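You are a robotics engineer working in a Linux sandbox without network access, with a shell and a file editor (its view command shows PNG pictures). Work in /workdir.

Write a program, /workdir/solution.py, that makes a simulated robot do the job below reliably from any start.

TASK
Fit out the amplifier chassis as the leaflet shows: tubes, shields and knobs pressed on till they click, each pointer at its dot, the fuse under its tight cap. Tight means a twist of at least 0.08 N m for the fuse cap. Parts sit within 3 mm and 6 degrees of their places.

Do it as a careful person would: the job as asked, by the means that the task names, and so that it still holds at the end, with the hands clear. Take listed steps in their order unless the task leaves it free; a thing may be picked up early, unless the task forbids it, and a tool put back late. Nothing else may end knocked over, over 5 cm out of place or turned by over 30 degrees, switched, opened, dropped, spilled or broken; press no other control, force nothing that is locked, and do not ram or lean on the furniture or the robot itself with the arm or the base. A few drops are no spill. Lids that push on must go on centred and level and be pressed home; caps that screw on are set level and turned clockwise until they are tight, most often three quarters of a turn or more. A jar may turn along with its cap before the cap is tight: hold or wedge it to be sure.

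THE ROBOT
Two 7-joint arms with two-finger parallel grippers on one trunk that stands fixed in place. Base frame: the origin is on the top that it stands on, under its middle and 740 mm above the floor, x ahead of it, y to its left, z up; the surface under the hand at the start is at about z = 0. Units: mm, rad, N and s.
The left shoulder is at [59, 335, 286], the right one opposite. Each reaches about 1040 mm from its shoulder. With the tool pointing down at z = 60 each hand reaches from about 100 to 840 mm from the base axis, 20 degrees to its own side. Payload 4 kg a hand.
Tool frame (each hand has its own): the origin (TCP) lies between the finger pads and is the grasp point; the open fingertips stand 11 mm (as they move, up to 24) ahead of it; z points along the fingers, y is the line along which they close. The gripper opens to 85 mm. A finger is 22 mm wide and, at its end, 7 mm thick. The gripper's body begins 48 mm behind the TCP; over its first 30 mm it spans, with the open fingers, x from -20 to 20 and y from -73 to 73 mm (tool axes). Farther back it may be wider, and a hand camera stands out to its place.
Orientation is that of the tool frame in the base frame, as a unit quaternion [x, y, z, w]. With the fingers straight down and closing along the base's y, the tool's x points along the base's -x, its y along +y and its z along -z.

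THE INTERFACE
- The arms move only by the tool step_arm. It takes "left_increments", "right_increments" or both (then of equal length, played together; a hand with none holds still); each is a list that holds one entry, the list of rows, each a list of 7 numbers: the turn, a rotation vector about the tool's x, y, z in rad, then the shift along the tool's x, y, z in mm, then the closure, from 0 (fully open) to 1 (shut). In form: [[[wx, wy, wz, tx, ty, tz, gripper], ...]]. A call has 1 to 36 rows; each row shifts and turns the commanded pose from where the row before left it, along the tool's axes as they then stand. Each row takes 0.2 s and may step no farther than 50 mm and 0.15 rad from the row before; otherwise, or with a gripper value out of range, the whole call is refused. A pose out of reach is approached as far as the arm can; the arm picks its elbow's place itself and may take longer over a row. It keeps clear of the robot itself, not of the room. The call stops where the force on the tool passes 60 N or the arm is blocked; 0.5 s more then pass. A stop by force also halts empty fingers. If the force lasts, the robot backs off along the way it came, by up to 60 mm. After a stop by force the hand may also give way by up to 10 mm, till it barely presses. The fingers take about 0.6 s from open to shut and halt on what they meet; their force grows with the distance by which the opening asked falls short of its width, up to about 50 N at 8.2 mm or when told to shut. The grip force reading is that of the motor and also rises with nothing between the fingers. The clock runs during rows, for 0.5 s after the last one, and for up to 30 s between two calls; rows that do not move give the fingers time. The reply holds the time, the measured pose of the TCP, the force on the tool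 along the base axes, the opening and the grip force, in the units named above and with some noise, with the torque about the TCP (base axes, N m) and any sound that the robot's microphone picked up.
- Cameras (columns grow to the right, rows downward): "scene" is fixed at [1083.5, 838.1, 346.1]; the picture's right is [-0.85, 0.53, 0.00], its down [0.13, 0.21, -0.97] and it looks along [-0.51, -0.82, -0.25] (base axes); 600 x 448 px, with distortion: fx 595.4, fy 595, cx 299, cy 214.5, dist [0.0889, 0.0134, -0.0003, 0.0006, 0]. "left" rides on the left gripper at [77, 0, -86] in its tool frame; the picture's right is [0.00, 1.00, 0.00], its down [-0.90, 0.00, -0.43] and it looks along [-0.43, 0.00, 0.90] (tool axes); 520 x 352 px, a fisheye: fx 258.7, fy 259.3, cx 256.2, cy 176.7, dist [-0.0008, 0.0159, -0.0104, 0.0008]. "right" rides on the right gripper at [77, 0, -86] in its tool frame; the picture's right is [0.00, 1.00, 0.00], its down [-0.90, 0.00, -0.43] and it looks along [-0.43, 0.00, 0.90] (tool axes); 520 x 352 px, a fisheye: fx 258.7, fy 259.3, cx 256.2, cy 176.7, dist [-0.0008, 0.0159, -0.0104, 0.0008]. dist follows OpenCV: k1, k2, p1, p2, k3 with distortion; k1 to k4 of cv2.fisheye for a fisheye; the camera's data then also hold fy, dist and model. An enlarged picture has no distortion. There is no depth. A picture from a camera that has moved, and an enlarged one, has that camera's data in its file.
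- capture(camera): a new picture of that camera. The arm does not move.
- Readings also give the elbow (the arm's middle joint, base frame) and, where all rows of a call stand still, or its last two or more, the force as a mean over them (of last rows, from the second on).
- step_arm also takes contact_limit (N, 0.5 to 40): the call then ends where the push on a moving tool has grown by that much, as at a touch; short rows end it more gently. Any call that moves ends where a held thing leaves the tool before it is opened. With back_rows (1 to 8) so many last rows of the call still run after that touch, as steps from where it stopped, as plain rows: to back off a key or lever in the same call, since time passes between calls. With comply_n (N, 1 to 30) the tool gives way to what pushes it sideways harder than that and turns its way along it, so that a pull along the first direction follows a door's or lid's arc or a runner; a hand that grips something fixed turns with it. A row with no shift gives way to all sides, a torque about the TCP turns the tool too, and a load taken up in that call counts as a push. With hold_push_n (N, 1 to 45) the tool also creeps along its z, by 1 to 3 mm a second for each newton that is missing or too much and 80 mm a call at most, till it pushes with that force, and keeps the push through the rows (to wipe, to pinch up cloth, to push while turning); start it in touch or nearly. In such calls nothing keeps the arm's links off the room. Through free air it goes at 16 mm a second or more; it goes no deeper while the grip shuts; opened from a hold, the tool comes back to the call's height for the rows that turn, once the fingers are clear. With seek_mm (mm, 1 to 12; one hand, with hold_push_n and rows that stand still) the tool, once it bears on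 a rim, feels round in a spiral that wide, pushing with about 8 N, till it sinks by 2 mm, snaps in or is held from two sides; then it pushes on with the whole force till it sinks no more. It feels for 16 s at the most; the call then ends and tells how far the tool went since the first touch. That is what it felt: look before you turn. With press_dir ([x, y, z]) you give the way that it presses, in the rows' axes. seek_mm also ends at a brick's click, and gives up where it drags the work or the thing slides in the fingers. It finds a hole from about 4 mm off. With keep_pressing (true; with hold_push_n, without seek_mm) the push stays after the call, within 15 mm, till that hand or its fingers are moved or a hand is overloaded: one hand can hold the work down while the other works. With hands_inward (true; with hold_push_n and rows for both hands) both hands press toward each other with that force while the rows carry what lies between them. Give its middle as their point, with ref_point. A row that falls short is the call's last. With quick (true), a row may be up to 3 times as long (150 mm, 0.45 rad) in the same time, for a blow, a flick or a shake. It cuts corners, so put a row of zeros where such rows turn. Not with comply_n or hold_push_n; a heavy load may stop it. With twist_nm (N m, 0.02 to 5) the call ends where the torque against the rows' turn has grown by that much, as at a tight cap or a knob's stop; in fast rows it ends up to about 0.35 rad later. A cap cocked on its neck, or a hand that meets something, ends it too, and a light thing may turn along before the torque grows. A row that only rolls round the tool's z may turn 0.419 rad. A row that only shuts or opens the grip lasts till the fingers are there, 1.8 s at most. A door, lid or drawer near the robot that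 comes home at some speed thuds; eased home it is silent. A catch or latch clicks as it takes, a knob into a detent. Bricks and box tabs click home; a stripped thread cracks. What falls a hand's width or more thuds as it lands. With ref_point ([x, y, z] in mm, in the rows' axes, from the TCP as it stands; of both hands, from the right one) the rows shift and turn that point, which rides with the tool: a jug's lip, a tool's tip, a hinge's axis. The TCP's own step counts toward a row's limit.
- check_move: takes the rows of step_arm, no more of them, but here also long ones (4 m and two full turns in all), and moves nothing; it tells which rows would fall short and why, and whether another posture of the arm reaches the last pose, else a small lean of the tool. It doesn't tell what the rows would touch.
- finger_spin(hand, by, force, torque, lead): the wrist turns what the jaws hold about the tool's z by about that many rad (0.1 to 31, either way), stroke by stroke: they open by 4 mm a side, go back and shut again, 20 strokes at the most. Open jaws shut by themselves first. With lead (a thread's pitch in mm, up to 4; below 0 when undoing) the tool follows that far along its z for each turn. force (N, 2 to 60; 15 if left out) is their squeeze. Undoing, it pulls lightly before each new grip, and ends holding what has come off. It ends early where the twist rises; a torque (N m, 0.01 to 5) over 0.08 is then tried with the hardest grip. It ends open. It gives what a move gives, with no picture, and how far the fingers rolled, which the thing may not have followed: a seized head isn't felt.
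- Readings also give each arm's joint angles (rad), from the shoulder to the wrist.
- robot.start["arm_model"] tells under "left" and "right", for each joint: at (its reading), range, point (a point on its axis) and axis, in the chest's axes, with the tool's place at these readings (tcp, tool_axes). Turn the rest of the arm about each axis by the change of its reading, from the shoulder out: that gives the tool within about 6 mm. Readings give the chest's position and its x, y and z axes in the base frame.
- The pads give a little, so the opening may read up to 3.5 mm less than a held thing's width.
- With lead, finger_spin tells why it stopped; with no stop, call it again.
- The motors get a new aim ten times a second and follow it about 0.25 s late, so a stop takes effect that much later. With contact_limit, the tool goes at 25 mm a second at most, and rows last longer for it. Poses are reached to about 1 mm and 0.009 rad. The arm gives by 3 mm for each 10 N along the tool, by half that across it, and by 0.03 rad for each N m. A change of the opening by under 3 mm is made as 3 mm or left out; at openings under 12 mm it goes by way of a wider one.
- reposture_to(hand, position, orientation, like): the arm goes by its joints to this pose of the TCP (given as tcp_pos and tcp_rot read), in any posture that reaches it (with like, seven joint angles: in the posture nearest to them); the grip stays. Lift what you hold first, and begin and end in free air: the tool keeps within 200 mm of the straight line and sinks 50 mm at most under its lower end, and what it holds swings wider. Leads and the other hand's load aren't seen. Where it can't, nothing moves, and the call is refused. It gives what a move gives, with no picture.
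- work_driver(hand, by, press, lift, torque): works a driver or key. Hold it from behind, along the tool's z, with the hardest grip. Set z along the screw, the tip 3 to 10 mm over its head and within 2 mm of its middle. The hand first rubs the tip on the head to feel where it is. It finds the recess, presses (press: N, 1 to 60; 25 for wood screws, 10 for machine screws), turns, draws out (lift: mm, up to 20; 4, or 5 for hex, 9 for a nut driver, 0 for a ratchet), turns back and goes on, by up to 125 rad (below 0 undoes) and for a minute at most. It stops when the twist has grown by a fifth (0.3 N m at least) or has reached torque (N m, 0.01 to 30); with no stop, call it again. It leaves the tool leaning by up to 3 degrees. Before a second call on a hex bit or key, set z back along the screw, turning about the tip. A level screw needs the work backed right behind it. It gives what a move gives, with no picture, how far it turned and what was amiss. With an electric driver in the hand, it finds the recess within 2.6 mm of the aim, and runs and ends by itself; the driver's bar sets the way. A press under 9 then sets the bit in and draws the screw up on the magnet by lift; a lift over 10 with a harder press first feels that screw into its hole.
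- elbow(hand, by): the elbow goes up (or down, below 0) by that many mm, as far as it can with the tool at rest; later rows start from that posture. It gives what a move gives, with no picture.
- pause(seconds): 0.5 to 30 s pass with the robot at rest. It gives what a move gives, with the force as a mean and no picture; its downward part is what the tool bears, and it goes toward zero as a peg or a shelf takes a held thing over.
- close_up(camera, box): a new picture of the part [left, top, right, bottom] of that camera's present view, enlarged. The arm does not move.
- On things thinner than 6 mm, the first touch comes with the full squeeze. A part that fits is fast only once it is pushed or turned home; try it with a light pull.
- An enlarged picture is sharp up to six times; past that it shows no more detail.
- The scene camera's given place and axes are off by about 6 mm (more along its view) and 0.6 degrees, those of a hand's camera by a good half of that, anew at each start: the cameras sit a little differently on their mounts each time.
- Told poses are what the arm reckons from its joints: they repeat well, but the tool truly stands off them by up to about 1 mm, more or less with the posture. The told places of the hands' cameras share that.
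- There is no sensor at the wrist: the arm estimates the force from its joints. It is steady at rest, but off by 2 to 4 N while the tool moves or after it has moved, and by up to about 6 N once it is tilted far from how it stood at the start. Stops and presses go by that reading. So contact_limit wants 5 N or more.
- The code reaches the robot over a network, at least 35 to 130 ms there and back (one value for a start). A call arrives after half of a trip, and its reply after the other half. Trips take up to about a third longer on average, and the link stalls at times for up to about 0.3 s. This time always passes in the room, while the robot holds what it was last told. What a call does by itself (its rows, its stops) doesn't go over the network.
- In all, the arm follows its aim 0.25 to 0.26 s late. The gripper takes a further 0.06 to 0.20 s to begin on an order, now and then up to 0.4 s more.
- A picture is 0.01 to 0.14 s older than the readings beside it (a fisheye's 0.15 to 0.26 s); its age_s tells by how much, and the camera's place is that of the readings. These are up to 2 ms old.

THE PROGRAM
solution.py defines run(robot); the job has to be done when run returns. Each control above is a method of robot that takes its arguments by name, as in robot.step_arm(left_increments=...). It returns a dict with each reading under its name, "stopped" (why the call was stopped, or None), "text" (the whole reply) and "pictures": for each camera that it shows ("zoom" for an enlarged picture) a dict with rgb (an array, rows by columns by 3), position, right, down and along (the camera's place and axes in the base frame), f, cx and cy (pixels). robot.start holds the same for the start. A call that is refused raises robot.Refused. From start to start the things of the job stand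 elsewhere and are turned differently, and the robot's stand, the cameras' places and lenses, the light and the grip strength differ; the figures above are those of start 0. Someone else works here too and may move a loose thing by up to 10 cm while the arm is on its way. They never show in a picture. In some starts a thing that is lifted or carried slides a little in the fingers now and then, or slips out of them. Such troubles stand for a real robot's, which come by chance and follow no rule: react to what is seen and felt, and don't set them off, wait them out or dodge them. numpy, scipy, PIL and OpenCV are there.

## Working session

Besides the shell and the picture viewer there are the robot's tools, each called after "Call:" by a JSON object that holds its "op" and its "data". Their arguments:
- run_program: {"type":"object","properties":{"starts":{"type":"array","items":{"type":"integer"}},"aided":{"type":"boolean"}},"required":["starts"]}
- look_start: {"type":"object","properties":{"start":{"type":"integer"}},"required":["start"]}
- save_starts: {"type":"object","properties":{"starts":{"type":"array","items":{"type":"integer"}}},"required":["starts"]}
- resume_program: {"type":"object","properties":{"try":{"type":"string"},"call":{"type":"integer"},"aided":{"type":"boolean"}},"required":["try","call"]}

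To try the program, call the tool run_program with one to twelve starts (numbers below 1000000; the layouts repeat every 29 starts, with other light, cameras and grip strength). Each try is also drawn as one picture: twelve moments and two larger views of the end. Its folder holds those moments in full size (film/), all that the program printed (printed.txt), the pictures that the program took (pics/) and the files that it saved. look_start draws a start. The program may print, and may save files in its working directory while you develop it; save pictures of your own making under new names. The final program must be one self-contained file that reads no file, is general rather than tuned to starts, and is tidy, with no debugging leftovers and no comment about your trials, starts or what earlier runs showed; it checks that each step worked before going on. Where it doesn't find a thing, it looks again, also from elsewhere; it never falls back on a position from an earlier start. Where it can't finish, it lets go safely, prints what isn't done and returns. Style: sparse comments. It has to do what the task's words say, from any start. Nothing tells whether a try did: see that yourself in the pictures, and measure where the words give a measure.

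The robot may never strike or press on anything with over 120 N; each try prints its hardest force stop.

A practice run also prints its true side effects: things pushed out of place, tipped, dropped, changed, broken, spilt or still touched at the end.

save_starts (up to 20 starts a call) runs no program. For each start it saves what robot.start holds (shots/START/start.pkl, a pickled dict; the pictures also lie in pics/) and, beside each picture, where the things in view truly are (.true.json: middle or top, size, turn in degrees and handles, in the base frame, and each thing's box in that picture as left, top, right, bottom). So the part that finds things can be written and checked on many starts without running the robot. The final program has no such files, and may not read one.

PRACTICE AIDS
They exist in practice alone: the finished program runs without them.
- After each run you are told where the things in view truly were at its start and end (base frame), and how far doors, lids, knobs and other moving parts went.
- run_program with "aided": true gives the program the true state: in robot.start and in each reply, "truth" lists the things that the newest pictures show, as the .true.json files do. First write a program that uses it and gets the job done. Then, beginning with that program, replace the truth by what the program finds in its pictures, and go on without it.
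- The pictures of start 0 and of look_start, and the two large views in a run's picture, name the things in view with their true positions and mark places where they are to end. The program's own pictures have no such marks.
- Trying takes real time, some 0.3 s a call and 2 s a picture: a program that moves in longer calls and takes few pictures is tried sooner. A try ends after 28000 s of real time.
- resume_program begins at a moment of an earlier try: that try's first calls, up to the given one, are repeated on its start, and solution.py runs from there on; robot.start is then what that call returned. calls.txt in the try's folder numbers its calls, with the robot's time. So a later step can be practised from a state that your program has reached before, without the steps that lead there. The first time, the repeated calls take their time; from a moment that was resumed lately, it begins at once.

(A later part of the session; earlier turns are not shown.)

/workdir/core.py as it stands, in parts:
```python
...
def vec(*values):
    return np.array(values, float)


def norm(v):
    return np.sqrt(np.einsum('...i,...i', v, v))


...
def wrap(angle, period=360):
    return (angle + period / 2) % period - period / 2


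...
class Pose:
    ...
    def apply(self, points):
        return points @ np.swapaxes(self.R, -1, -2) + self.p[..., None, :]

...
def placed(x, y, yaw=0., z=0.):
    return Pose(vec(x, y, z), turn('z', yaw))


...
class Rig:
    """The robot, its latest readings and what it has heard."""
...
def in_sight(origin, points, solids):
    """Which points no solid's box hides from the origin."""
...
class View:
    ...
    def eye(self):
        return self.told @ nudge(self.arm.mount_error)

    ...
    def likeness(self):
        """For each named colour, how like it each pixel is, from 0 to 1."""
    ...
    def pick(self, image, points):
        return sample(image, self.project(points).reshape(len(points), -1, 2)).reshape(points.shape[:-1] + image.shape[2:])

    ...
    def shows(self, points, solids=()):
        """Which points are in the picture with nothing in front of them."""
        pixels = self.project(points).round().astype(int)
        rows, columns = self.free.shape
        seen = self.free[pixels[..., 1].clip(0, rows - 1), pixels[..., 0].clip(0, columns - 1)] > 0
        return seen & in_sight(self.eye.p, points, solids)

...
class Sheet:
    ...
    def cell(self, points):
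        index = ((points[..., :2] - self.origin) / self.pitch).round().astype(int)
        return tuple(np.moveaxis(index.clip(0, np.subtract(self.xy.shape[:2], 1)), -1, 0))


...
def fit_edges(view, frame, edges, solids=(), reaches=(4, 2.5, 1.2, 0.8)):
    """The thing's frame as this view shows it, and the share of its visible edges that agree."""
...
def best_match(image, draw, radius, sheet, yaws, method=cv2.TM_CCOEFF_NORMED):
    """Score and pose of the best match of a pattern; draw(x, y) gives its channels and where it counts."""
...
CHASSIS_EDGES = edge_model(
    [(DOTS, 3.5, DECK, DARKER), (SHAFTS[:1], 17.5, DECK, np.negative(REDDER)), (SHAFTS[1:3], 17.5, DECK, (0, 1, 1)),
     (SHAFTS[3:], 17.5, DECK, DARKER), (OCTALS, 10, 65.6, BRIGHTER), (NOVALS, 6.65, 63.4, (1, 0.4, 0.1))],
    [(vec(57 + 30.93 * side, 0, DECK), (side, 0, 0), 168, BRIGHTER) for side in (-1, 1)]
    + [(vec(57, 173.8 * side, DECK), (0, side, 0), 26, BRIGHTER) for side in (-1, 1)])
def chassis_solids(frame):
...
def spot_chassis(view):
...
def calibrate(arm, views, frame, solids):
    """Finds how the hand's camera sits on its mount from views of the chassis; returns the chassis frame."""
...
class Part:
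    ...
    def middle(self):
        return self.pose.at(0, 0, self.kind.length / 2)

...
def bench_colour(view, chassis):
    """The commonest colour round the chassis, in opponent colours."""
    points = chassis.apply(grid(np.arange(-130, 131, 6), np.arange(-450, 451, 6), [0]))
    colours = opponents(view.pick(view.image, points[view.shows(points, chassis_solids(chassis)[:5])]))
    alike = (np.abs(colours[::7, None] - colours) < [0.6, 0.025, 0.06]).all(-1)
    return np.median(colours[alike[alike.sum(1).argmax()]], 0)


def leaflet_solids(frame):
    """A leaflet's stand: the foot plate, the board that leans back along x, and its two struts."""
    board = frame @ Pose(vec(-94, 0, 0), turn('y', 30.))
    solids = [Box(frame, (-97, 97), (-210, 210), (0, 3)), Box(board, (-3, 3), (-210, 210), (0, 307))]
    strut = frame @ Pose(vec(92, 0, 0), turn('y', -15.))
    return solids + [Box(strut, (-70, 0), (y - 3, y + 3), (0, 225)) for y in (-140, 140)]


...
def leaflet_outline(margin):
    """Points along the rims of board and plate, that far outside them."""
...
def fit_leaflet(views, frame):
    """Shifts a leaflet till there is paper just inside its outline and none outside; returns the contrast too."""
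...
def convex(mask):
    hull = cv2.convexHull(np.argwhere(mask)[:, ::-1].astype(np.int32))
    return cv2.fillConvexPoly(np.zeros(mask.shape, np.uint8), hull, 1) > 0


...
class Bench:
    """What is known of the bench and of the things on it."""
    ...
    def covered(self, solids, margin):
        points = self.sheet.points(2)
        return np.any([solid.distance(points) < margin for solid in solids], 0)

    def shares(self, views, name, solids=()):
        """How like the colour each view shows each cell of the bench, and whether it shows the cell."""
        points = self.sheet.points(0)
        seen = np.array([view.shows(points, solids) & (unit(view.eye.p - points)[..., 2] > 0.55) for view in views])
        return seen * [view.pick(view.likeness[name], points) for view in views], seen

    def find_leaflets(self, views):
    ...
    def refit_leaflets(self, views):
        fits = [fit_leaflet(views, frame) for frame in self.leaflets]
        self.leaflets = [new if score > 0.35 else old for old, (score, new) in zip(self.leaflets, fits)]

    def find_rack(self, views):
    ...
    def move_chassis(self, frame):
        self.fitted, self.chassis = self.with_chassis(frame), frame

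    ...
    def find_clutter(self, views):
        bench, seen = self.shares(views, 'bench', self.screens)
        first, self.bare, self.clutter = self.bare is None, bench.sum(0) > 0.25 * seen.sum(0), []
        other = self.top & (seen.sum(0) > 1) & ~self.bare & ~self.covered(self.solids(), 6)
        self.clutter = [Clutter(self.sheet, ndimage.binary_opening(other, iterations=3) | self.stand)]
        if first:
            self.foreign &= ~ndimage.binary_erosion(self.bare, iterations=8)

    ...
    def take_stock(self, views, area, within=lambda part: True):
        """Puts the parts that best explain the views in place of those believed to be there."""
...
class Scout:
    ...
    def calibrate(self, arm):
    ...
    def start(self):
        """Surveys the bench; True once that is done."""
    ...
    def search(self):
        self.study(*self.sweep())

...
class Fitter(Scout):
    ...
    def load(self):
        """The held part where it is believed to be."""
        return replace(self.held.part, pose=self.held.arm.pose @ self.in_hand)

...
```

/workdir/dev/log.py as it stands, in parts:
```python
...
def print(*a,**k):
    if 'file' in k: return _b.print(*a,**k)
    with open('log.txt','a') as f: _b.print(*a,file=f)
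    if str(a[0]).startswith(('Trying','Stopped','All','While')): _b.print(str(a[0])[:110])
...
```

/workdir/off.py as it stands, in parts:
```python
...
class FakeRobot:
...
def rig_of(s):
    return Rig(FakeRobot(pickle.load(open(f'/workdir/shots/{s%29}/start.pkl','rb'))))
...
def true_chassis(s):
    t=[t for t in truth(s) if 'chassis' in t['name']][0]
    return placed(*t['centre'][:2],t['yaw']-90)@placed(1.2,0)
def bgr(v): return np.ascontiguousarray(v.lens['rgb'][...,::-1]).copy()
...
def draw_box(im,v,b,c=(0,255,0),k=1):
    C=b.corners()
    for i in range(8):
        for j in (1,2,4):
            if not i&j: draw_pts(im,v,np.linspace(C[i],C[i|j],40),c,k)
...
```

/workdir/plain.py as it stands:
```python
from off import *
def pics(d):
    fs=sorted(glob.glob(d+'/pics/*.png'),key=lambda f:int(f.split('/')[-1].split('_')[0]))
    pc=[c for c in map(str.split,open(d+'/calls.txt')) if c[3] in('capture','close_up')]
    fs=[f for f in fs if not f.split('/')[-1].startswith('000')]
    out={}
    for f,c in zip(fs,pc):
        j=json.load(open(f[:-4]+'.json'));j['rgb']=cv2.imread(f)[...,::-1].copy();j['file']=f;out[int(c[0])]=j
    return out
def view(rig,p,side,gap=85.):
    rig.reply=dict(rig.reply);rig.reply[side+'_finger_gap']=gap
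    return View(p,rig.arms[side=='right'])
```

```bash
cd /workdir && export OMP_NUM_THREADS=1 OPENBLAS_NUM_THREADS=1 && cat > t82.py <<'E'
from plain import *
rig=rig_of(1007);rig=Rig(FakeRobot(pickle.load(open('shots/1007/start.pkl','rb'))));P=pics('runs/046_start1007');C=true_chassis(21)
sol=chassis_solids(C)[1:5]
v=view(rig,P[151],'left');f,sh=fit_edges(v,spot_chassis(v)[1],CHASSIS_EDGES,sol,(9,6,4,2.5,1.2))
b=Bench(placed(*f.p[:2],f.yaw))
V={c:view(rig,P[c],'left' if c<170 else 'right') for c in P if 154<=c<=193}
wide=[v for v in V.values() if v.lens.get('model')];close=[v for v in V.values() if not v.lens.get('model')]
for a in rig.arms:
    c=13 if a.side=='left' else 33
    a.bench_colour=bench_colour(view(rig,P[c],a.side),b.chassis);print(a.bench_colour)
b.find_leaflets(wide);print([(l.p,l.yaw,fit_leaflet(wide,l)[0]) for l in b.leaflets])
fr=[calibrate(rig.arms[s=='right'],[view(rig,P[c],s) for c in cs],b.chassis,sol) for s,cs in(('right',range(196,212,3)),('left',range(216,232,3)))]
print([(f.p-C.p,f.yaw) for f in fr],[a.mount_error for a in rig.arms])
b.move_chassis(placed(*np.mean([f.p[:2] for f in fr],0),fr[0].yaw))
b.refit_leaflets(wide);print([(l.p,l.yaw,fit_leaflet(wide,l)[0]) for l in b.leaflets])
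b.find_rack(close);b.take_stock(close,((320,920),b.chassis.p[1]+vec(-600,560)));b.find_clutter(wide+close)
for p in b.loose: print(p.kind.name,p.middle.round(),p.tilt,round(p.score,2),b.foreign[b.sheet.cell(p.middle)])
ims=[]
for v in wide:
    im=cv2.resize(bgr(v),None,fx=1,fy=1)
    for l in b.leaflets:
        for s in leaflet_solids(l)[:2]: draw_box(im,v,s)
    ims.append(im)
ims.append(np.zeros_like(ims[0]))
cv2.imwrite('v/m.png',np.vstack([np.hstack(ims[i:i+3]) for i in range(0,12,3)]))
E
python3 t82.py; grep -h "leaflet" shots/1007/pics/*.true.json | grep -o '"name": "[a-z]* leaflet"[^}]*' | sort -u
```

```text
[ 4.72  0.05 -0.27]
[ 4.94  0.07 -0.29]
[(array([ 419.72, -476.38,    0.  ]), np.float64(-0.24999999999999967), np.float64(0.50631103515625))]
[(array([1.88, 0.05, 0.  ]), np.float64(1.44571072968134)), (array([ 0.67, -0.53,  0.  ]), np.float64(1.632575954378144))] [array([-0.78, -3.36, -4.51,  0.27,  0.05,  0.  ]), array([ 1.33, -0.02,  3.32, -0.32, -0.11, -0.17])]
[(array([ 422.72, -478.41,    0.  ]), np.float64(-0.4999999999999996), np.float64(0.5192549285165506))]
tube shield [494. 364.  15.] 90 0.8 False
tube shield [554. 258.  15.] 90 0.79 False
tube shield [560. 350.  15.] 90 0.77 False
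power tube [464. 106.  16.] 90 0.5 False
red knob [626. 354.  10.] 0 0.76 False
cream knob [546. 160.  10.] 0 0.72 False
preamp tube [ 684. -400.   11.] 90 0.78 False
fuse cap [774. 324.  12.] 0 0.69 False
black knob [768. 400.  10.] 0 0.67 False
black knob [690. 228.  10.] 0 0.66 False
power tube [496. -80.  16.] 90 0.43 False
power tube [ 424. -238.   16.] 90 0.42 False
preamp tube [ 719. -226.   40.] 0 0.63 False
preamp tube [ 721. -284.   40.] 0 0.58 False
black knob [452. -20.  10.] 0 0.51 False
rectifier tube [ 554. -284.   16.] 90 0.39 False
power tube [ 576. -336.   44.] 0 0.51 False
fuse [ 762. -253.   22.] 0 0.59 False
preamp tube [496. 270.  28.] 0 0.44 False
```

View /workdir/v/m.png

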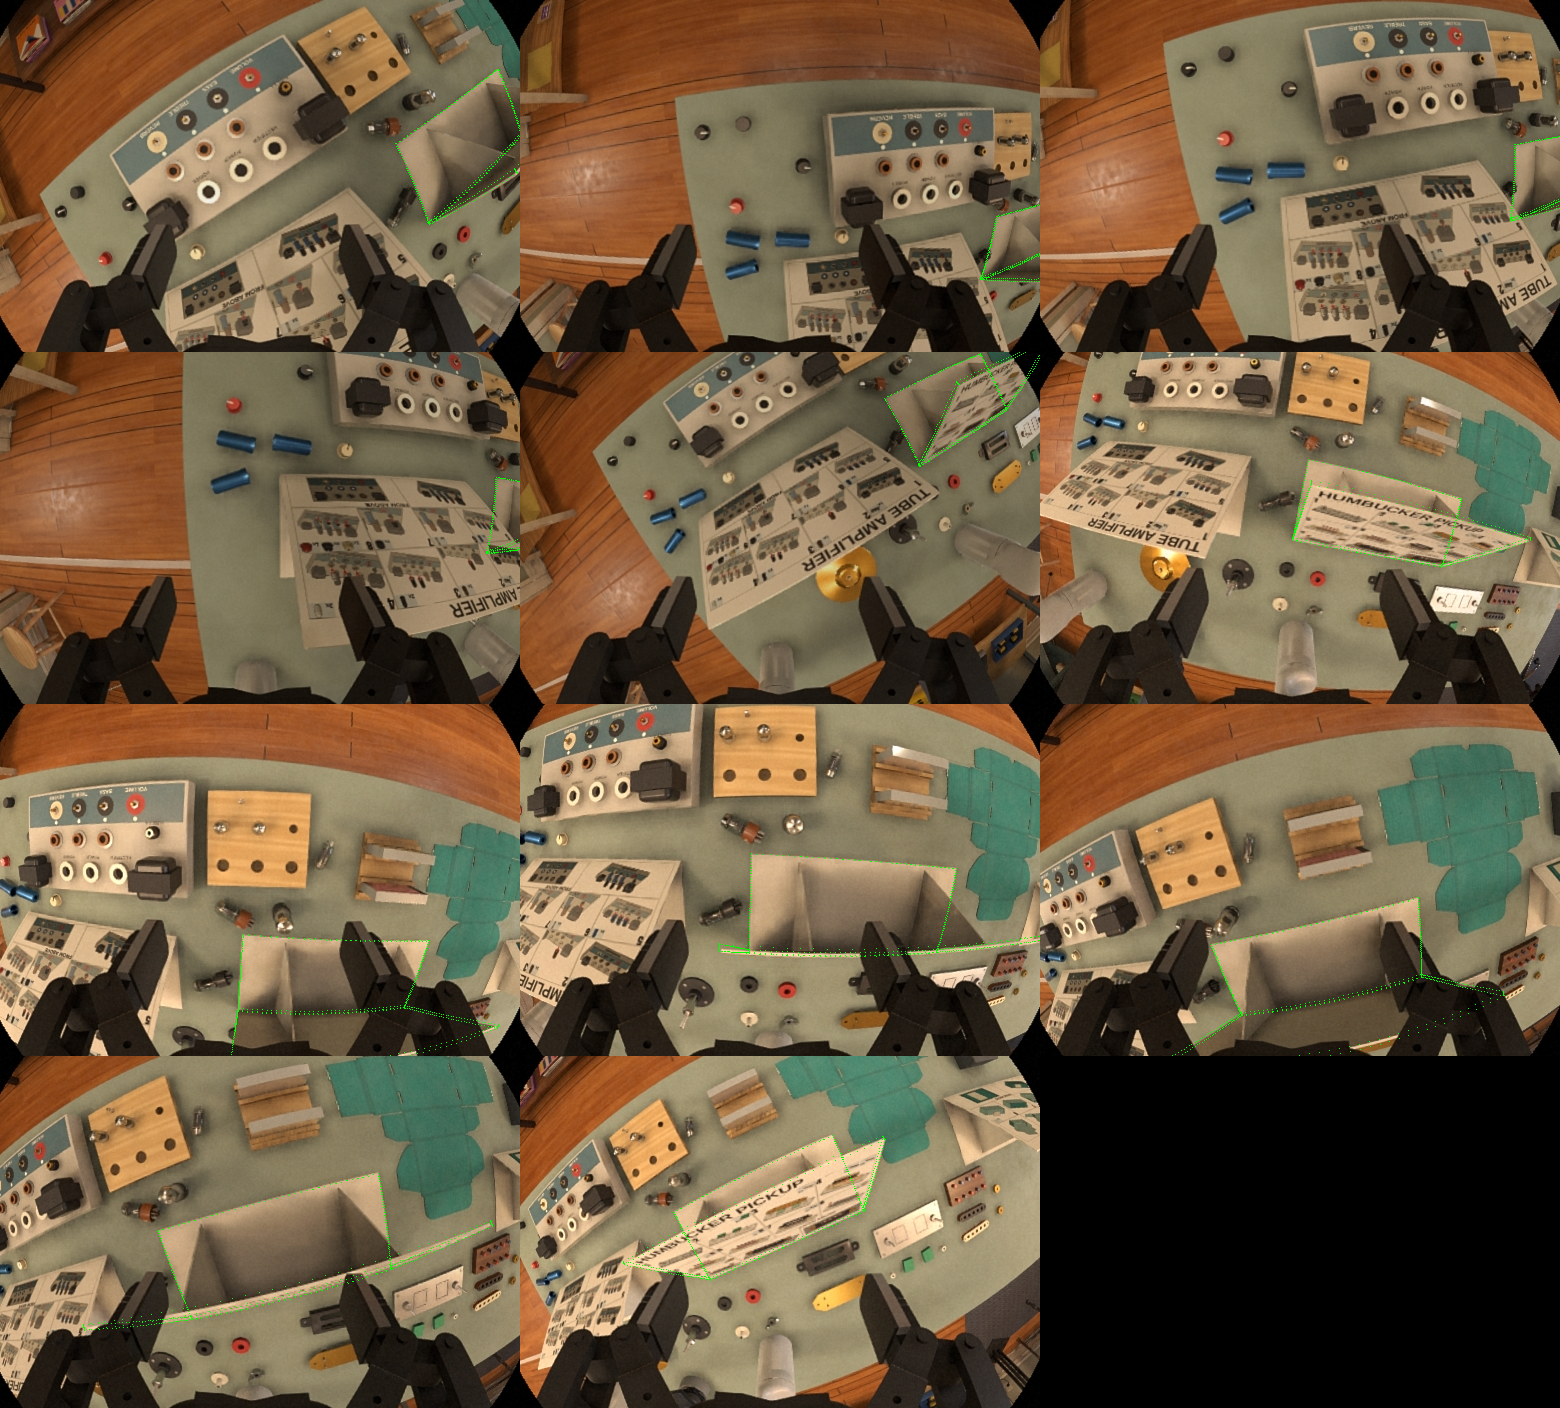

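```bash
cd /workdir && export OMP_NUM_THREADS=1 OPENBLAS_NUM_THREADS=1 && cat > t83.py <<'E'
from plain import *
rig=Rig(FakeRobot(pickle.load(open('shots/1007/start.pkl','rb'))));P=pics('runs/046_start1007');C=true_chassis(21)
for a in rig.arms:
    c=13 if a.side=='left' else 33
    a.bench_colour=bench_colour(view(rig,P[c],a.side),C)
out=[]
for lo,mid,hi in((13,30,52),(83,100,122),(154,170,193)):
    b=Bench(C)
    views=[view(rig,P[c],'left' if c<mid else 'right') for c in P if lo<=c<=hi and P[c].get('model')]
    self=b
    bare = ndimage.binary_opening(self.shares(views, 'bench')[0].max(0) > 0.5)
    self.top = convex(ndimage.binary_opening(bare, iterations=5))
    paper, seen = self.shares(views, 'paper')
    evidence = np.where(bare, -1, paper.sum(0) / np.maximum(seen.sum(0), 1))
    evidence[self.covered(chassis_solids(self.chassis)[:1], 5) | ~self.top] = -0.5
    out.append(((evidence+1)*127).astype('u1')[::-1,::-1].copy())
    for _ in range(3):
        roughs = [best_match(evidence, draw_footprint, 270, self.sheet, range(yaw - 42, yaw + 48, 6), cv2.TM_CCORR) for yaw in (0, 90)]
        print([(round(float(s),2),r.p[:2],r.yaw) for s,r in roughs]);roughs=[r for s,r in roughs]
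        fits=[fit_leaflet(views, rough @ placed(x, 0, yaw)) for rough in roughs for x in (-40, 0, 40) for yaw in (0, 180)]
        print('   ',[(round(float(s),2),f.p[:2].round().tolist(),round(f.yaw)) for s,f in fits if s>0.1])
        score, frame = max(fits, key=lambda fit: fit[0])
        evidence[self.covered([leaflet_solids(f)[0] for f in ([frame] if score > 0.32 else roughs)], 10)] = -1
    print(fit_leaflet(views,placed(420,40,180))[0],fit_leaflet(views,placed(420,40,180))[1].p)
L=[cv2.cvtColor(cv2.resize(o,None,fx=1.45,fy=1.45),cv2.COLOR_GRAY2BGR) for o in out]
row=np.hstack(L)
lk=np.hstack([cv2.cvtColor((cv2.resize(v.likeness[n],(row.shape[1]//4,260))*255).astype('u1'),cv2.COLOR_GRAY2BGR) for v in (views[2],views[4]) for n in('bench','paper')])
cv2.imwrite('v/m.png',np.vstack([row[:,:lk.shape[1]],lk]))
E
python3 t83.py
```

```text
[(0.85, array([ 416.  , -477.96]), np.float64(0.0)), (0.44, array([320.  , 118.04]), np.float64(132.0))]
    [(0.49, [422.0, -476.0], -1), (0.36, [423.0, -475.0], 179), (0.51, [420.0, -477.0], 0), (0.35, [425.0, -475.0], 180), (0.52, [420.0, -477.0], 0), (0.35, [425.0, -475.0], 180)]
[(0.64, array([368.  ,  70.04]), np.float64(0.0)), (0.44, array([320.  , 118.04]), np.float64(132.0))]
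    [(0.11, [401.0, 69.0], 0), (0.25, [401.0, 70.0], 180), (0.11, [401.0, 69.0], 0), (0.26, [401.0, 70.0], -180)]
[(0.02, array([ 704.  , -685.96]), np.float64(0.0)), (-0.08, array([ 672.  , -753.96]), np.float64(114.00000000000001))]
    []
0.28940940922142094 [411.98  71.     0.  ]
[(0.85, array([ 416.  , -477.96]), np.float64(0.0)), (0.34, array([304.  , -13.96]), np.float64(72.0))]
    [(0.46, [423.0, -476.0], -1), (0.24, [420.0, -476.0], 178), (0.46, [424.0, -477.0], -1), (0.25, [426.0, -475.0], 180), (0.46, [424.0, -477.0], -1), (0.25, [426.0, -475.0], 180), (0.11, [292.0, -28.0], -96)]
[(0.72, array([360.  ,  70.04]), np.float64(0.0)), (0.34, array([304.  , -13.96]), np.float64(72.0))]
    [(0.11, [358.0, 69.0], 0), (0.15, [401.0, 69.0], 1), (0.27, [402.0, 71.0], -179), (0.13, [400.0, 69.0], 0), (0.33, [412.0, 70.0], 179), (0.11, [292.0, -28.0], -96)]
[(0.14, array([208.  ,  22.04]), np.float64(0.0)), (0.09, array([200.  , -65.96]), np.float64(132.0))]
    []
0.26350703273582005 [412.97  69.99   0.  ]
[(0.86, array([ 420.  , -477.96]), np.float64(0.0)), (0.42, array([328.  , 110.04]), np.float64(132.0))]
    [(0.42, [425.0, -477.0], -1), (0.27, [426.0, -475.0], 180), (0.42, [425.0, -477.0], -1), (0.27, [426.0, -475.0], 180), (0.41, [425.0, -477.0], -1), (0.27, [426.0, -475.0], 180)]
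[(0.62, array([376.  ,  62.04]), np.float64(12.0)), (0.42, array([328.  , 110.04]), np.float64(132.0))]
    [(0.16, [401.0, 72.0], 0), (0.27, [402.0, 71.0], -180), (0.16, [401.0, 72.0], 0), (0.27, [402.0, 71.0], -180)]
[(0.02, array([ 704.  , -685.96]), np.float64(0.0)), (-0.08, array([ 668.  , -753.96]), np.float64(114.00000000000001))]
    []
0.2663297138516865 [402.  70.   0.]
```

View /workdir/v/m.png

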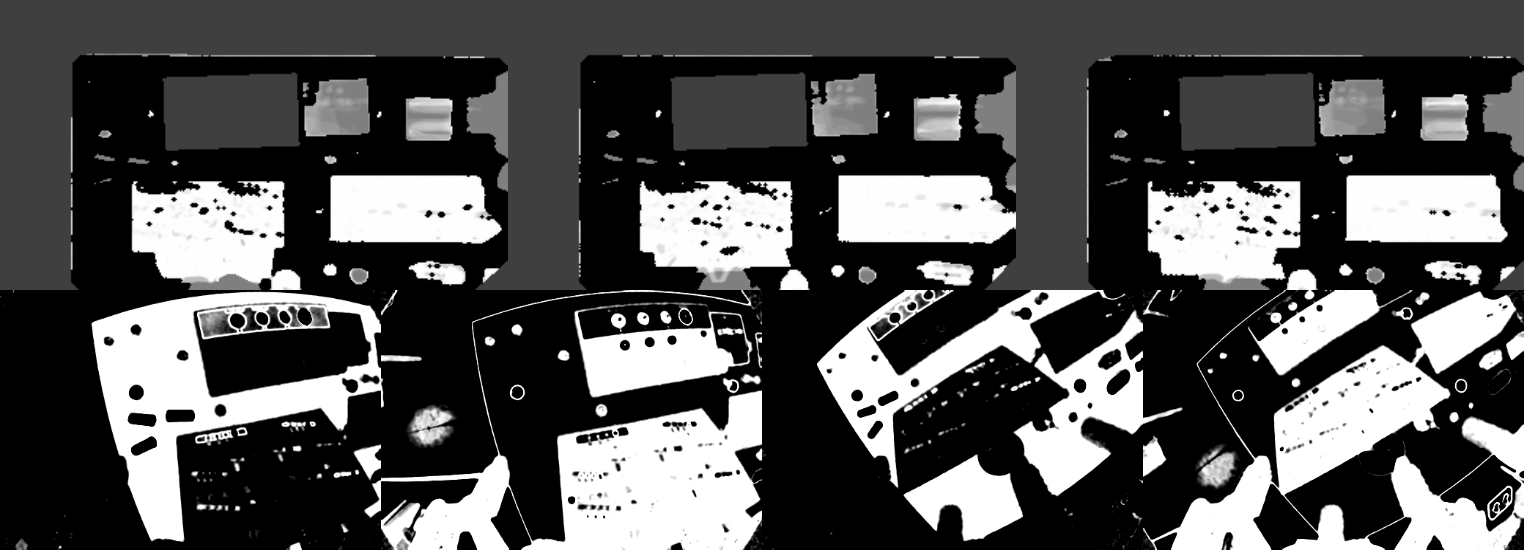

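```bash
cd /workdir && export OMP_NUM_THREADS=1 OPENBLAS_NUM_THREADS=1 && cat > t84.py <<'E'
from plain import *
rig=Rig(FakeRobot(pickle.load(open('shots/1007/start.pkl','rb'))));P=pics('runs/046_start1007');C=true_chassis(21)
for a in rig.arms:
    c=13 if a.side=='left' else 33
    a.bench_colour=bench_colour(view(rig,P[c],a.side),C)
lo,mid,hi=13,30,52
views=[view(rig,P[c],'left' if c<mid else 'right') for c in P if lo<=c<=hi and P[c].get('model')]
for x in (380,400,420,440):
    s,f=fit_leaflet(views,placed(x,70,180));print(s,f.p,f.yaw)
s,f=fit_leaflet(views,placed(400,70,180))
ims=[]
for v in [views[i] for i in (0,2,3,4,5,7)]:
    im=cv2.resize(bgr(v),None,fx=1.5,fy=1.5)
    for so in leaflet_solids(f)[:2]: draw_box(im,v,so,k=1.5)
    ims.append(im)
cv2.imwrite('v/m.png',np.vstack([np.hstack(ims[i:i+2]) for i in range(0,6,2)]))
for st in sorted(glob.glob('runs/031_start21/s0*.pkl'))[:1]:
    print(pickle.load(open(st,'rb'))['leaflets'])
E
python3 t84.py
```

```text
0.3232782912729812 [412.  70.   0.] 178.75
0.3232782912729812 [412.  70.   0.] 178.75
0.3232782912729812 [412.  70.   0.] 178.75
0.25705680621446236 [401.  70.   0.] -179.75000000000003
[(array([ 423.  , -478.36,    0.  ]), array([[ 1.,  0.,  0.],
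       [-0.,  1.,  0.],
       [ 0.,  0.,  1.]])), (array([409.  ,  69.63,   0.  ]), array([[-1., -0.,  0.],
       [ 0., -1.,  0.],
       [ 0.,  0.,  1.]]))]
```

View /workdir/v/m.png

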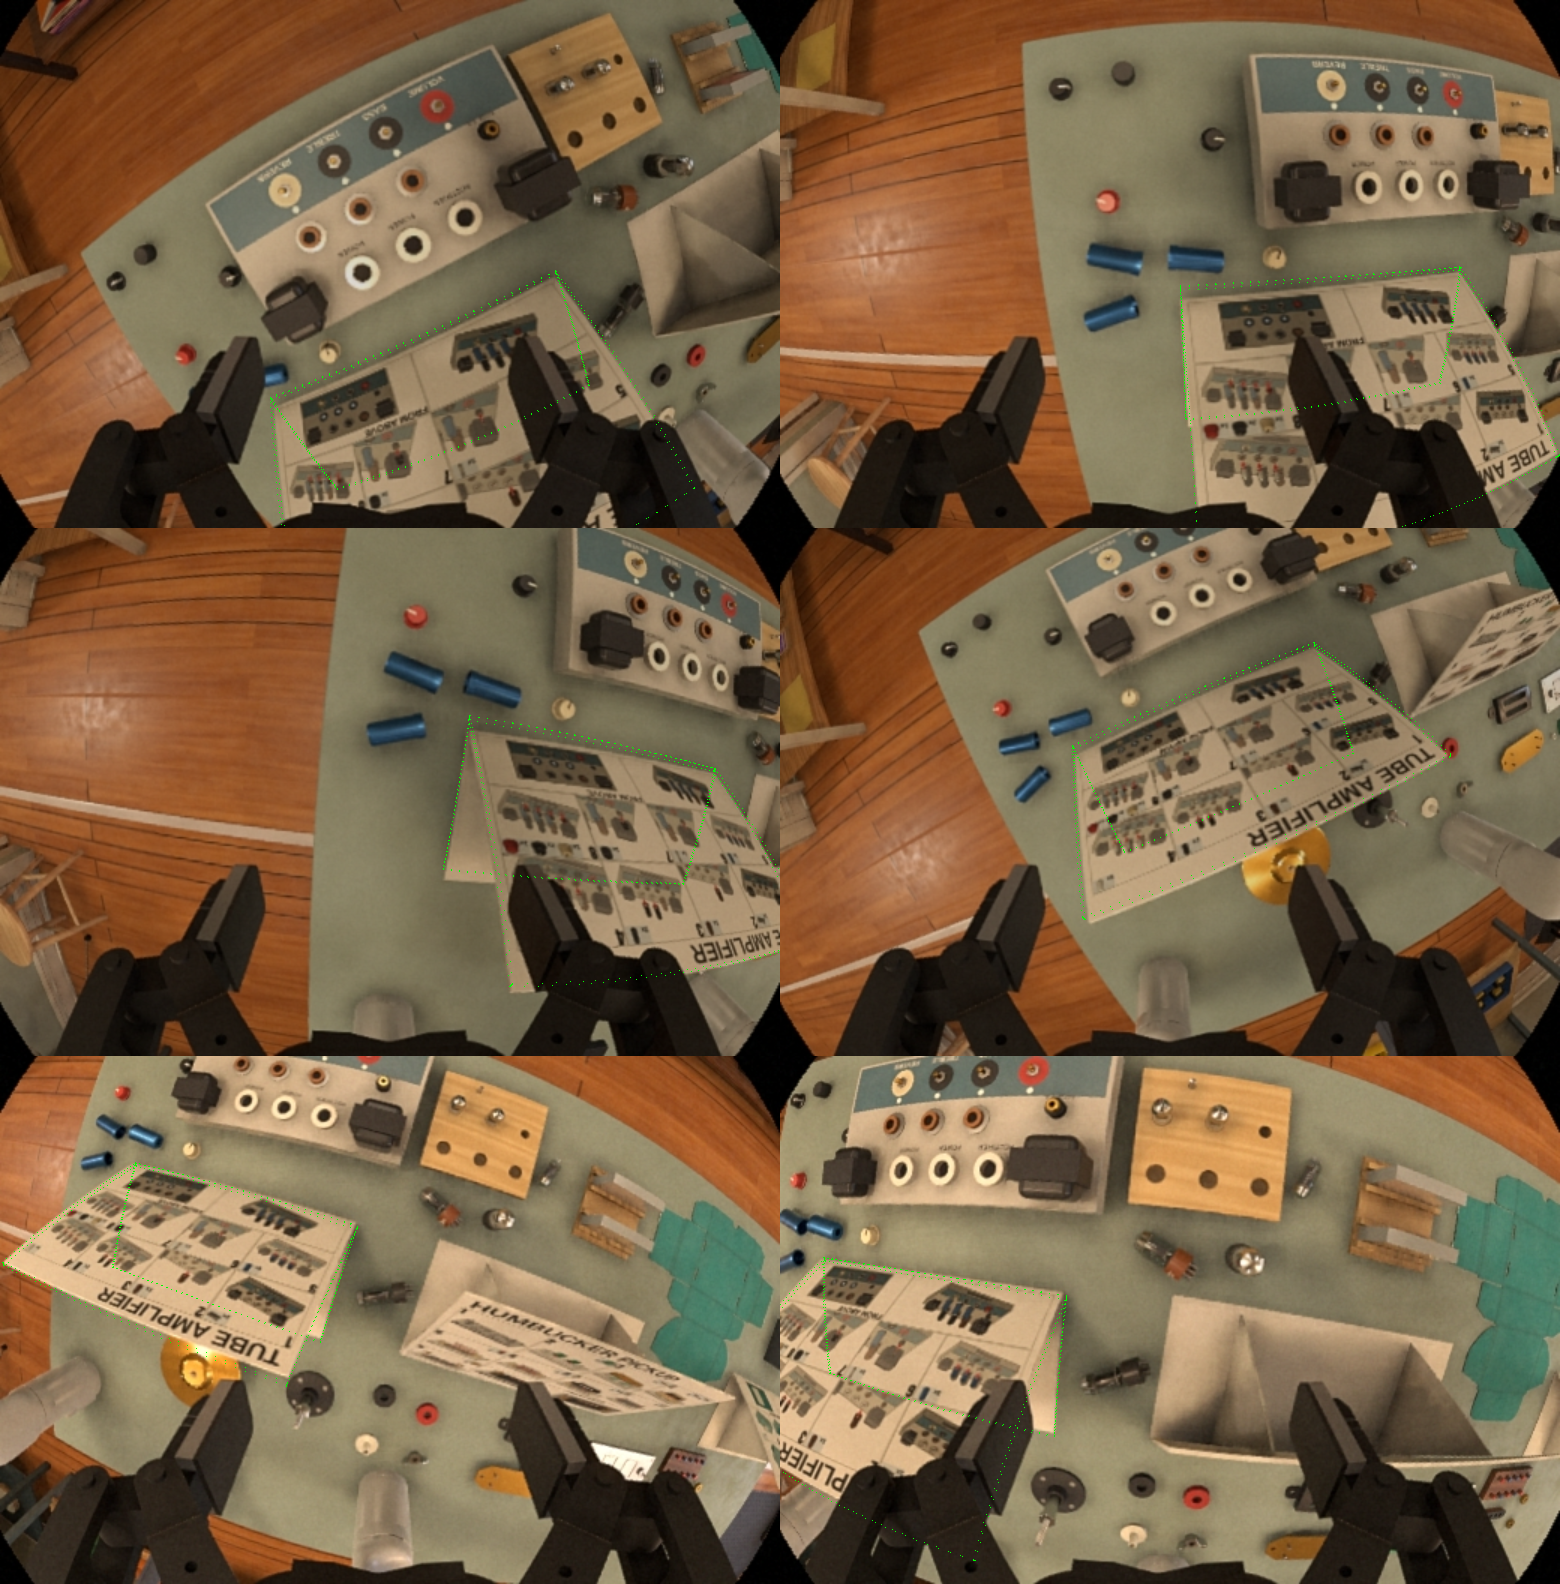

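```bash
cd /workdir && export OMP_NUM_THREADS=1 OPENBLAS_NUM_THREADS=1 && nproc && ls runs | awk -F_ '{print $1}' | uniq -c | tail -22 | tr '\n' ' '; cat > sweeps.py <<'E'
from plain import *
def sweeps():
    """(run, list of files) of first sweeps: 11 captures after the chassis search."""
    out=[]
    for d in sorted(glob.glob('/workdir/runs/0*_start*')):
        if int(d.split('/')[-1][:3])<26 or not os.path.isdir(d+'/pics'): continue
        fs=sorted((f for f in glob.glob(d+'/pics/*.png') if not f.split('/')[-1].startswith('000')),key=lambda f:int(f.split('/')[-1].split('_')[0]))
        caps=[f for f in fs if 'zoom' not in f and 'scene' not in f]
        if len(caps)<12: continue
        J=[json.load(open(f[:-4]+'.json')) for f in caps]
        z=[round(j['position'][2]/50)*50 for j in J]
        for i in range(len(caps)-10):
            if [k>520 for k in z[i:i+11]]==[False]*4+[True]*2+[False]*4+[True]:
                out.append((d,caps[i:i+11],fs))
    return out
def load(f):
    j=json.load(open(f[:-4]+'.json'));j['rgb']=cv2.imread(f)[...,::-1].copy();j['file']=f;return j
def wide_of(d,caps,first):
    s=int(d.split('start')[-1]);rig=rig_of(s);C=true_chassis(s%29)
    for a in rig.arms:
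        mine=[f for f in first if a.side in f.split('/')[-1]]
        if mine: a.bench_colour=bench_colour(view(rig,load(mine[0]),a.side),C)
    return s,rig,C,[view(rig,load(f),'left' if 'left' in f.split('/')[-1] else 'right') for f in caps]
if __name__=='__main__':
    S=sweeps();print(len(S));print(sorted({int(d.split('start')[-1])%29 for d,_,_ in S}));print([d.split('/')[-1] for d,_,_ in S])
E
python3 sweeps.py
```

```text
1
      1 025       1 026       4 027       6 028       8 029       8 030       8 031       3 032       2 033       4 034       1 035       1 036       6 037       4 038       1 039       1 040       1 041       1 042       2 043       3 044       4 045       3 046 101
[0, 1, 2, 4, 6, 7, 13, 14, 15, 16, 17, 18, 19, 20, 21, 22, 23, 24, 25, 27]
['032_start0', '032_start0', '032_start0', '032_start0', '032_start0', '032_start0', '032_start0', '032_start0', '032_start0', '032_start0', '032_start0', '032_start0', '032_start0', '032_start0', '032_start0', '032_start0', '032_start0', '032_start0', '032_start0', '032_start0', '032_start0', '032_start0', '032_start0', '032_start19', '032_start19', '032_start19', '032_start19', '032_start19', '032_start19', '032_start19', '032_start19', '032_start19', '032_start19', '032_start24', '032_start24', '032_start24', '032_start24', '032_start24', '032_start24', '032_start24', '032_start24', '032_start24', '032_start24', '033_start33', '033_start35', '034_start23', '034_start24', '034_start25', '034_start33', '037_start1', '037_start1', '037_start13', '037_start13', '037_start2', '037_start2', '037_start21', '037_start21', '037_start27', '037_start27', '037_start6', '037_start6', '038_start294', '038_start297', '038_start305', '038_start305', '038_start305', '038_start305', '038_start305', '038_start305', '038_start305',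 '038_start305', '038_start305', '038_start305', '038_start305', '038_start305', '038_start305', '038_start305', '038_start315', '043_start294', '043_start305', '043_start305', '043_start305', '043_start305', '043_start305', '043_start305', '044_start1000', '044_start1001', '044_start1002', '045_start1003', '045_start1004', '045_start1005', '045_start1006', '046_start1007', '046_start1007', '046_start1007', '046_start1007', '046_start1007', '046_start1007', '046_start1007', '046_start1008', '046_start1009']
```

```bash
cd /workdir && export OMP_NUM_THREADS=1 OPENBLAS_NUM_THREADS=1 && cat >> sweeps.py <<'E'
def firsts():
    out=[]
    for d in sorted(glob.glob('/workdir/runs/0*_start*')):
        if int(d.split('/')[-1][:3])<28 or not os.path.isdir(d+'/pics'): continue
        fs=sorted((f for f in glob.glob(d+'/pics/*.png') if not f.split('/')[-1].startswith('000')),key=lambda f:int(f.split('/')[-1].split('_')[0]))
        z=['zoom' in f for f in fs]
        end=next((i for i in range(len(fs)-5) if all(z[i:i+5])),0)
        caps=[f for f in fs[:end] if 'zoom' not in f and 'scene' not in f][1:]
        if 8<=len(caps)<=12 and any('right' in f.split('/')[-1] for f in caps)|True: out.append((d,caps,caps))
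    S=[s for s in sweeps() if '1007' in s[0]]
    return out+[(d,c,S[0][1]) for d,c,_ in S[1:3]]
E
cat > t85.py <<'E'
from sweeps import *
import time
for d,caps,first in firsts():
    t=time.time()
    s,rig,C,views=wide_of(d,caps,first);self=Bench(C)
    bare = ndimage.binary_opening(self.shares(views, 'bench')[0].max(0) > 0.5)
    self.top = convex(ndimage.binary_opening(bare, iterations=5))
    paper, seen = self.shares(views, 'paper')
    evidence = np.where(bare, -1, paper.sum(0) / np.maximum(seen.sum(0), 1))
    evidence[self.covered(chassis_solids(self.chassis)[:1], 5) | ~self.top] = -0.5
    line=[]
    for _ in range(3):
        R = [best_match(evidence, draw_footprint, 270, self.sheet, range(yaw - 42, yaw + 48, 6), cv2.TM_CCORR) for yaw in (0, 90)]
        roughs=[r for _,r in R]
        fits=[fit_leaflet(views, rough @ placed(x, 0, yaw)) for rough in roughs for x in (-40, 0, 40) for yaw in (0, 180)]
        score, frame = max(fits, key=lambda fit: fit[0])
        other=max([sc for sc,f in fits if abs(wrap(f.yaw-frame.yaw))>45],default=0)
        line.append(f'{max(r[0] for r in R):.2f} {score:.2f}/{other:.2f} ({frame.p[0]:.0f},{frame.p[1]:.0f},{frame.yaw:.0f})')
        evidence[self.covered([leaflet_solids(f)[0] for f in ([frame] if score > 0.2 else roughs)], 10)] = -1
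    print(d.split('/')[-1],s%29,len(views),' | '.join(line),flush=True)
E
timeout 570 python3 t85.py
```

```text
032_start0 0 11 0.86 0.54/0.36 (419,-476,0) | 0.67 0.46/0.22 (403,82,180) | 0.31 -0.05/-0.07 (239,-82,-52)
032_start19 19 11 0.93 0.48/0.27 (426,-128,-1) | 0.74 0.53/0.38 (401,423,180) | 0.28 -0.01/-0.02 (137,376,2)
032_start24 24 11 0.91 0.58/0.44 (425,-476,-0) | 0.65 0.47/0.25 (406,93,180) | 0.26 -0.02/-0.02 (235,-34,-80)
033_start33 4 11 0.88 0.48/0.33 (469,-426,-0) | 0.73 0.50/0.22 (457,14,179) | 0.09 -0.08/-0.12 (244,13,-70)
033_start35 6 11 0.89 0.49/0.26 (422,-81,-0) | 0.68 0.55/0.35 (408,369,177) | 0.18 -0.03/-0.09 (285,310,122)
034_start23 23 11 0.91 0.60/0.27 (474,-78,-0) | 0.76 0.58/0.33 (459,477,178) | 0.08 -0.13/-0.15 (232,448,-71)
034_start24 24 11 0.90 0.57/0.44 (426,-476,0) | 0.64 0.46/0.26 (406,92,180) | 0.27 -0.03/-0.04 (247,26,83)
034_start25 25 11 0.88 0.47/0.33 (417,-480,0) | 0.62 0.47/0.23 (392,70,180) | 0.46 0.01/-0.01 (216,75,50)
034_start33 4 11 0.88 0.48/0.34 (469,-426,-0) | 0.74 0.49/0.24 (457,13,179) | 0.09 -0.09/-0.10 (244,13,-70)
037_start1 1 11 0.90 0.47/0.31 (369,-32,-1) | 0.65 0.51/0.25 (405,493,-178) | 0.09 0.08/-0.07 (208,-95,75)
037_start13 13 11 0.92 0.55/0.30 (422,-74,-0) | 0.71 0.47/0.27 (395,487,179) | 0.51 0.02/0.01 (204,471,56)
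037_start2 2 11 0.92 0.49/0.38 (424,-483,-0) | 0.68 0.57/0.33 (417,59,-179) | 0.27 -0.07/-0.08 (259,-91,128)
037_start21 21 11 0.92 0.53/0.42 (421,-479,-0) | 0.66 0.52/0.30 (407,75,180) | 0.30 -0.03/-0.06 (240,-88,-53)
037_start27 27 11 0.94 0.47/0.33 (375,-31,-1) | 0.63 0.46/0.26 (352,553,-180) | 0.14 0.06/-0.04 (212,-118,82)
037_start6 6 11 0.87 0.50/0.24 (422,-75,0) | 0.67 0.54/0.36 (405,373,177) | 0.17 -0.07/-0.10 (286,392,164)
038_start294 4 11 0.83 0.43/0.28 (475,-431,-1) | 0.74 0.40/0.25 (458,5,180) | 0.08 -0.07/-0.08 (233,-10,92)
038_start297 7 11 0.87 0.55/0.37 (473,-427,-0) | 0.70 0.55/0.34 (449,98,-179) | 0.10 -0.08/-0.11 (263,17,117)
038_start305 15 11 0.90 0.45/0.31 (377,-32,0) | 0.63 0.46/0.22 (363,547,178) | 0.29 0.05/0.05 (239,480,124)
038_start315 25 11 0.92 0.53/0.42 (426,-477,-0) | 0.65 0.54/0.29 (400,70,180) | 0.28 -0.06/-0.06 (252,-77,132)
043_start294 4 11 0.83 0.43/0.28 (475,-432,-0) | 0.75 0.41/0.24 (458,5,180) | 0.08 -0.08/-0.09 (234,-9,93)
043_start305 15 11 0.91 0.44/0.31 (377,-32,0) | 0.63 0.45/0.23 (363,548,178) | 0.30 0.12/0.08 (241,429,94)
044_start1000 14 11 0.86 0.53/0.40 (474,-426,-0) | 0.69 0.43/0.26 (448,194,180) | 0.07 -0.09/-0.13 (257,16,114)
044_start1001 15 11 0.95 0.51/0.34 (372,-28,-0) | 0.69 0.51/0.25 (361,550,178) | 0.31 0.14/0.12 (238,431,93)
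044_start1002 16 11 0.92 0.56/0.43 (425,-481,-0) | 0.60 0.47/0.27 (397,70,180) | 0.34 -0.03/-0.07 (206,-77,-42)
045_start1003 17 11 0.88 0.51/0.33 (473,-431,-0) | 0.70 0.42/0.27 (450,147,180) | 0.06 -0.11/-0.12 (257,87,113)
045_start1004 18 11 0.89 0.54/0.39 (421,-480,-0) | 0.57 0.55/0.30 (399,70,178) | 0.30 -0.04/-0.07 (210,-32,-58)
045_start1005 19 11 0.92 0.48/0.24 (423,-138,-0) | 0.71 0.55/0.35 (404,415,179) | 0.23 -0.09/-0.11 (205,326,-51)
045_start1006 20 11 0.88 0.49/0.38 (478,-429,-0) | 0.72 0.47/0.29 (456,119,-179) | 0.08 -0.10/-0.13 (266,22,109)
046_start1007 21 11 0.86 0.52/0.36 (420,-477,-0) | 0.64 0.26/0.11 (401,70,-180) | 0.28 -0.08/-0.09 (244,-78,-49)
046_start1008 22 11 0.89 0.56/0.40 (472,-430,-0) | 0.74 0.58/0.32 (448,119,180) | 0.09 -0.09/-0.11 (275,21,-58)
046_start1009 23 11 0.93 0.58/0.28 (469,-79,-0) | 0.71 0.56/0.29 (455,475,178) | 0.09 -0.14/-0.17 (234,458,-78)
046_start1007 21 11 0.85 0.45/0.24 (423,-476,-1) | 0.72 0.33/0.14 (412,70,179) | 0.15 -0.10/-0.12 (215,-67,-40)
046_start1007 21 11 0.86 0.42/0.28 (425,-477,-1) | 0.62 0.28/0.16 (402,71,-180) | 0.22 -0.09/-0.09 (252,-84,127)
```

```bash
cd /workdir && export OMP_NUM_THREADS=1 OPENBLAS_NUM_THREADS=1 && cat > t86.py <<'E'
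from sweeps import *
def score(views,frame,mi,mo,sil):
    inner,outer=frame.apply(leaflet_outline(-mi)),frame.apply(leaflet_outline(mo));s,n=0,30
    for v in views:
        seen=v.shows(inner)&v.shows(outer)
        if sil: seen&=in_sight(v.eye.p,2*outer-v.eye.p,leaflet_solids(frame))
        i,o=(v.pick(v.likeness['paper'],p) for p in(inner,outer))
        s+=((2*i-1-o)*seen).sum();n+=seen.sum()
    return s/n
rng=np.random.default_rng(0);VAR=[(9,9,0),(14,14,0),(9,9,1),(14,14,1),(18,18,1)]
F=firsts();F=[f for f in F if '1007' in f[0]]+[f for f in F if '1007' not in f[0]][9::2]
for d,caps,first in F:
    s,rig,C,views=wide_of(d,caps,first);self=Bench(C)
    if '1007' not in d:
        for a in rig.arms: a.mount_error=rng.normal(size=6)*[2.5,2.5,3.5,.25,.25,.25]
    bare = ndimage.binary_opening(self.shares(views, 'bench')[0].max(0) > 0.5)
    self.top = convex(ndimage.binary_opening(bare, iterations=5))
    paper, seen = self.shares(views, 'paper')
    evidence = np.where(bare, -1, paper.sum(0) / np.maximum(seen.sum(0), 1))
    evidence[self.covered(chassis_solids(self.chassis)[:1], 5) | ~self.top] = -0.5
    line=[]
    for k in range(3):
        R = [best_match(evidence, draw_footprint, 270, self.sheet, range(yaw - 42, yaw + 48, 6), cv2.TM_CCORR) for yaw in (0, 90)]
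        roughs=[r for _,r in R]
        fits=[fit_leaflet(views, rough @ placed(x, 0, yaw)) for rough in roughs for x in (-40, 0, 40) for yaw in (0, 180)]
        sc, frame = max(fits, key=lambda fit: fit[0])
        S=np.array([[score(views,f,*v) for v in VAR] for _,f in fits]);o=np.array([abs(wrap(f.yaw-frame.yaw))>45 for _,f in fits])
        line.append(' '.join(f'{a*100:.0f}/{b*100:.0f}' for a,b in zip(S[~o].max(0),S[o].max(0)))+f' d{norm(frame.p-C.p):.0f}')
        evidence[self.covered([leaflet_solids(f)[0] for f in ([frame] if k<2 else roughs)], 10)] = -1
    print(d.split('/')[-1],' | '.join(line),flush=True)
E
timeout 575 python3 t86.py
```

```text
046_start1007 52/36 58/43 71/34 76/42 75/44 d553 | 26/11 34/20 33/18 44/26 57/36 d296 | -8/-9 -9/-5 -5/-8 -7/-3 -8/-3 d454
046_start1007 45/24 55/38 62/22 73/37 71/43 d551 | 33/14 48/25 44/21 63/33 70/42 d285 | -10/-12 -8/-8 -7/-3 -5/-1 -2/2 d480
046_start1007 42/28 54/37 63/22 74/34 70/36 d551 | 28/16 35/24 39/24 48/31 59/40 d295 | -9/-9 -6/-9 -8/-2 -2/-3 -6/-3 d447
037_start1 48/31 51/37 75/21 73/31 75/35 d557 | 51/26 47/25 62/34 56/31 55/34 d233 | 9/2 13/8 14/4 15/11 15/15 d691
037_start2 45/38 50/41 66/40 70/42 72/43 d581 | 54/32 53/29 70/44 69/37 66/38 d254 | -5/-5 -2/-4 -2/-1 -3/2 -1/-1 d432
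037_start27 45/33 51/36 68/26 74/34 70/34 d557 | 46/27 41/32 61/33 55/34 52/36 d304 | 9/-5 13/-5 12/-2 16/-4 17/-0 d702
038_start294 47/34 49/35 63/32 60/32 56/31 d558 | 43/22 40/20 59/34 54/26 54/31 d251 | -5/-7 -6/-7 -4/-5 -4/-5 -6/-6 d472
038_start305 53/31 59/40 78/29 81/34 79/39 d555 | 45/24 42/26 60/42 56/27 56/29 d238 | 7/5 7/7 10/6 13/8 13/3 d389
043_start294 48/31 50/34 65/28 62/32 60/32 d558 | 40/19 42/22 55/31 57/28 57/31 d256 | -6/-7 -6/-7 -4/-6 -4/-7 -5/-7 d475
044_start1000 46/30 60/43 64/29 75/43 76/45 d549 | 33/18 38/25 47/29 53/35 60/35 d291 | -8/-13 -9/-10 -5/-9 -7/-8 -9/-7 d479
044_start1002 53/39 60/43 72/37 79/43 82/49 d589 | 45/24 46/21 59/35 58/28 59/31 d323 | -4/-7 -5/-4 -1/-2 -3/3 -5/4 d521
045_start1004 49/36 54/42 68/33 73/41 73/43 d553 | 48/28 45/23 62/39 59/29 56/28 d255 | -7/-7 -7/-2 -4/-6 -6/1 -10/-1 d421
045_start1006 48/38 57/42 68/38 68/42 73/44 d536 | 44/23 46/23 63/34 62/31 54/30 d214 | -10/-12 -12/-13 -5/-10 -7/-12 -7/-12 d392
046_start1009 58/28 61/32 83/21 83/24 79/26 d560 | 54/30 53/28 72/41 67/36 70/41 d314 | -11/-12 -13/-11 -8/-11 -10/-11 -12/-10 d540
```

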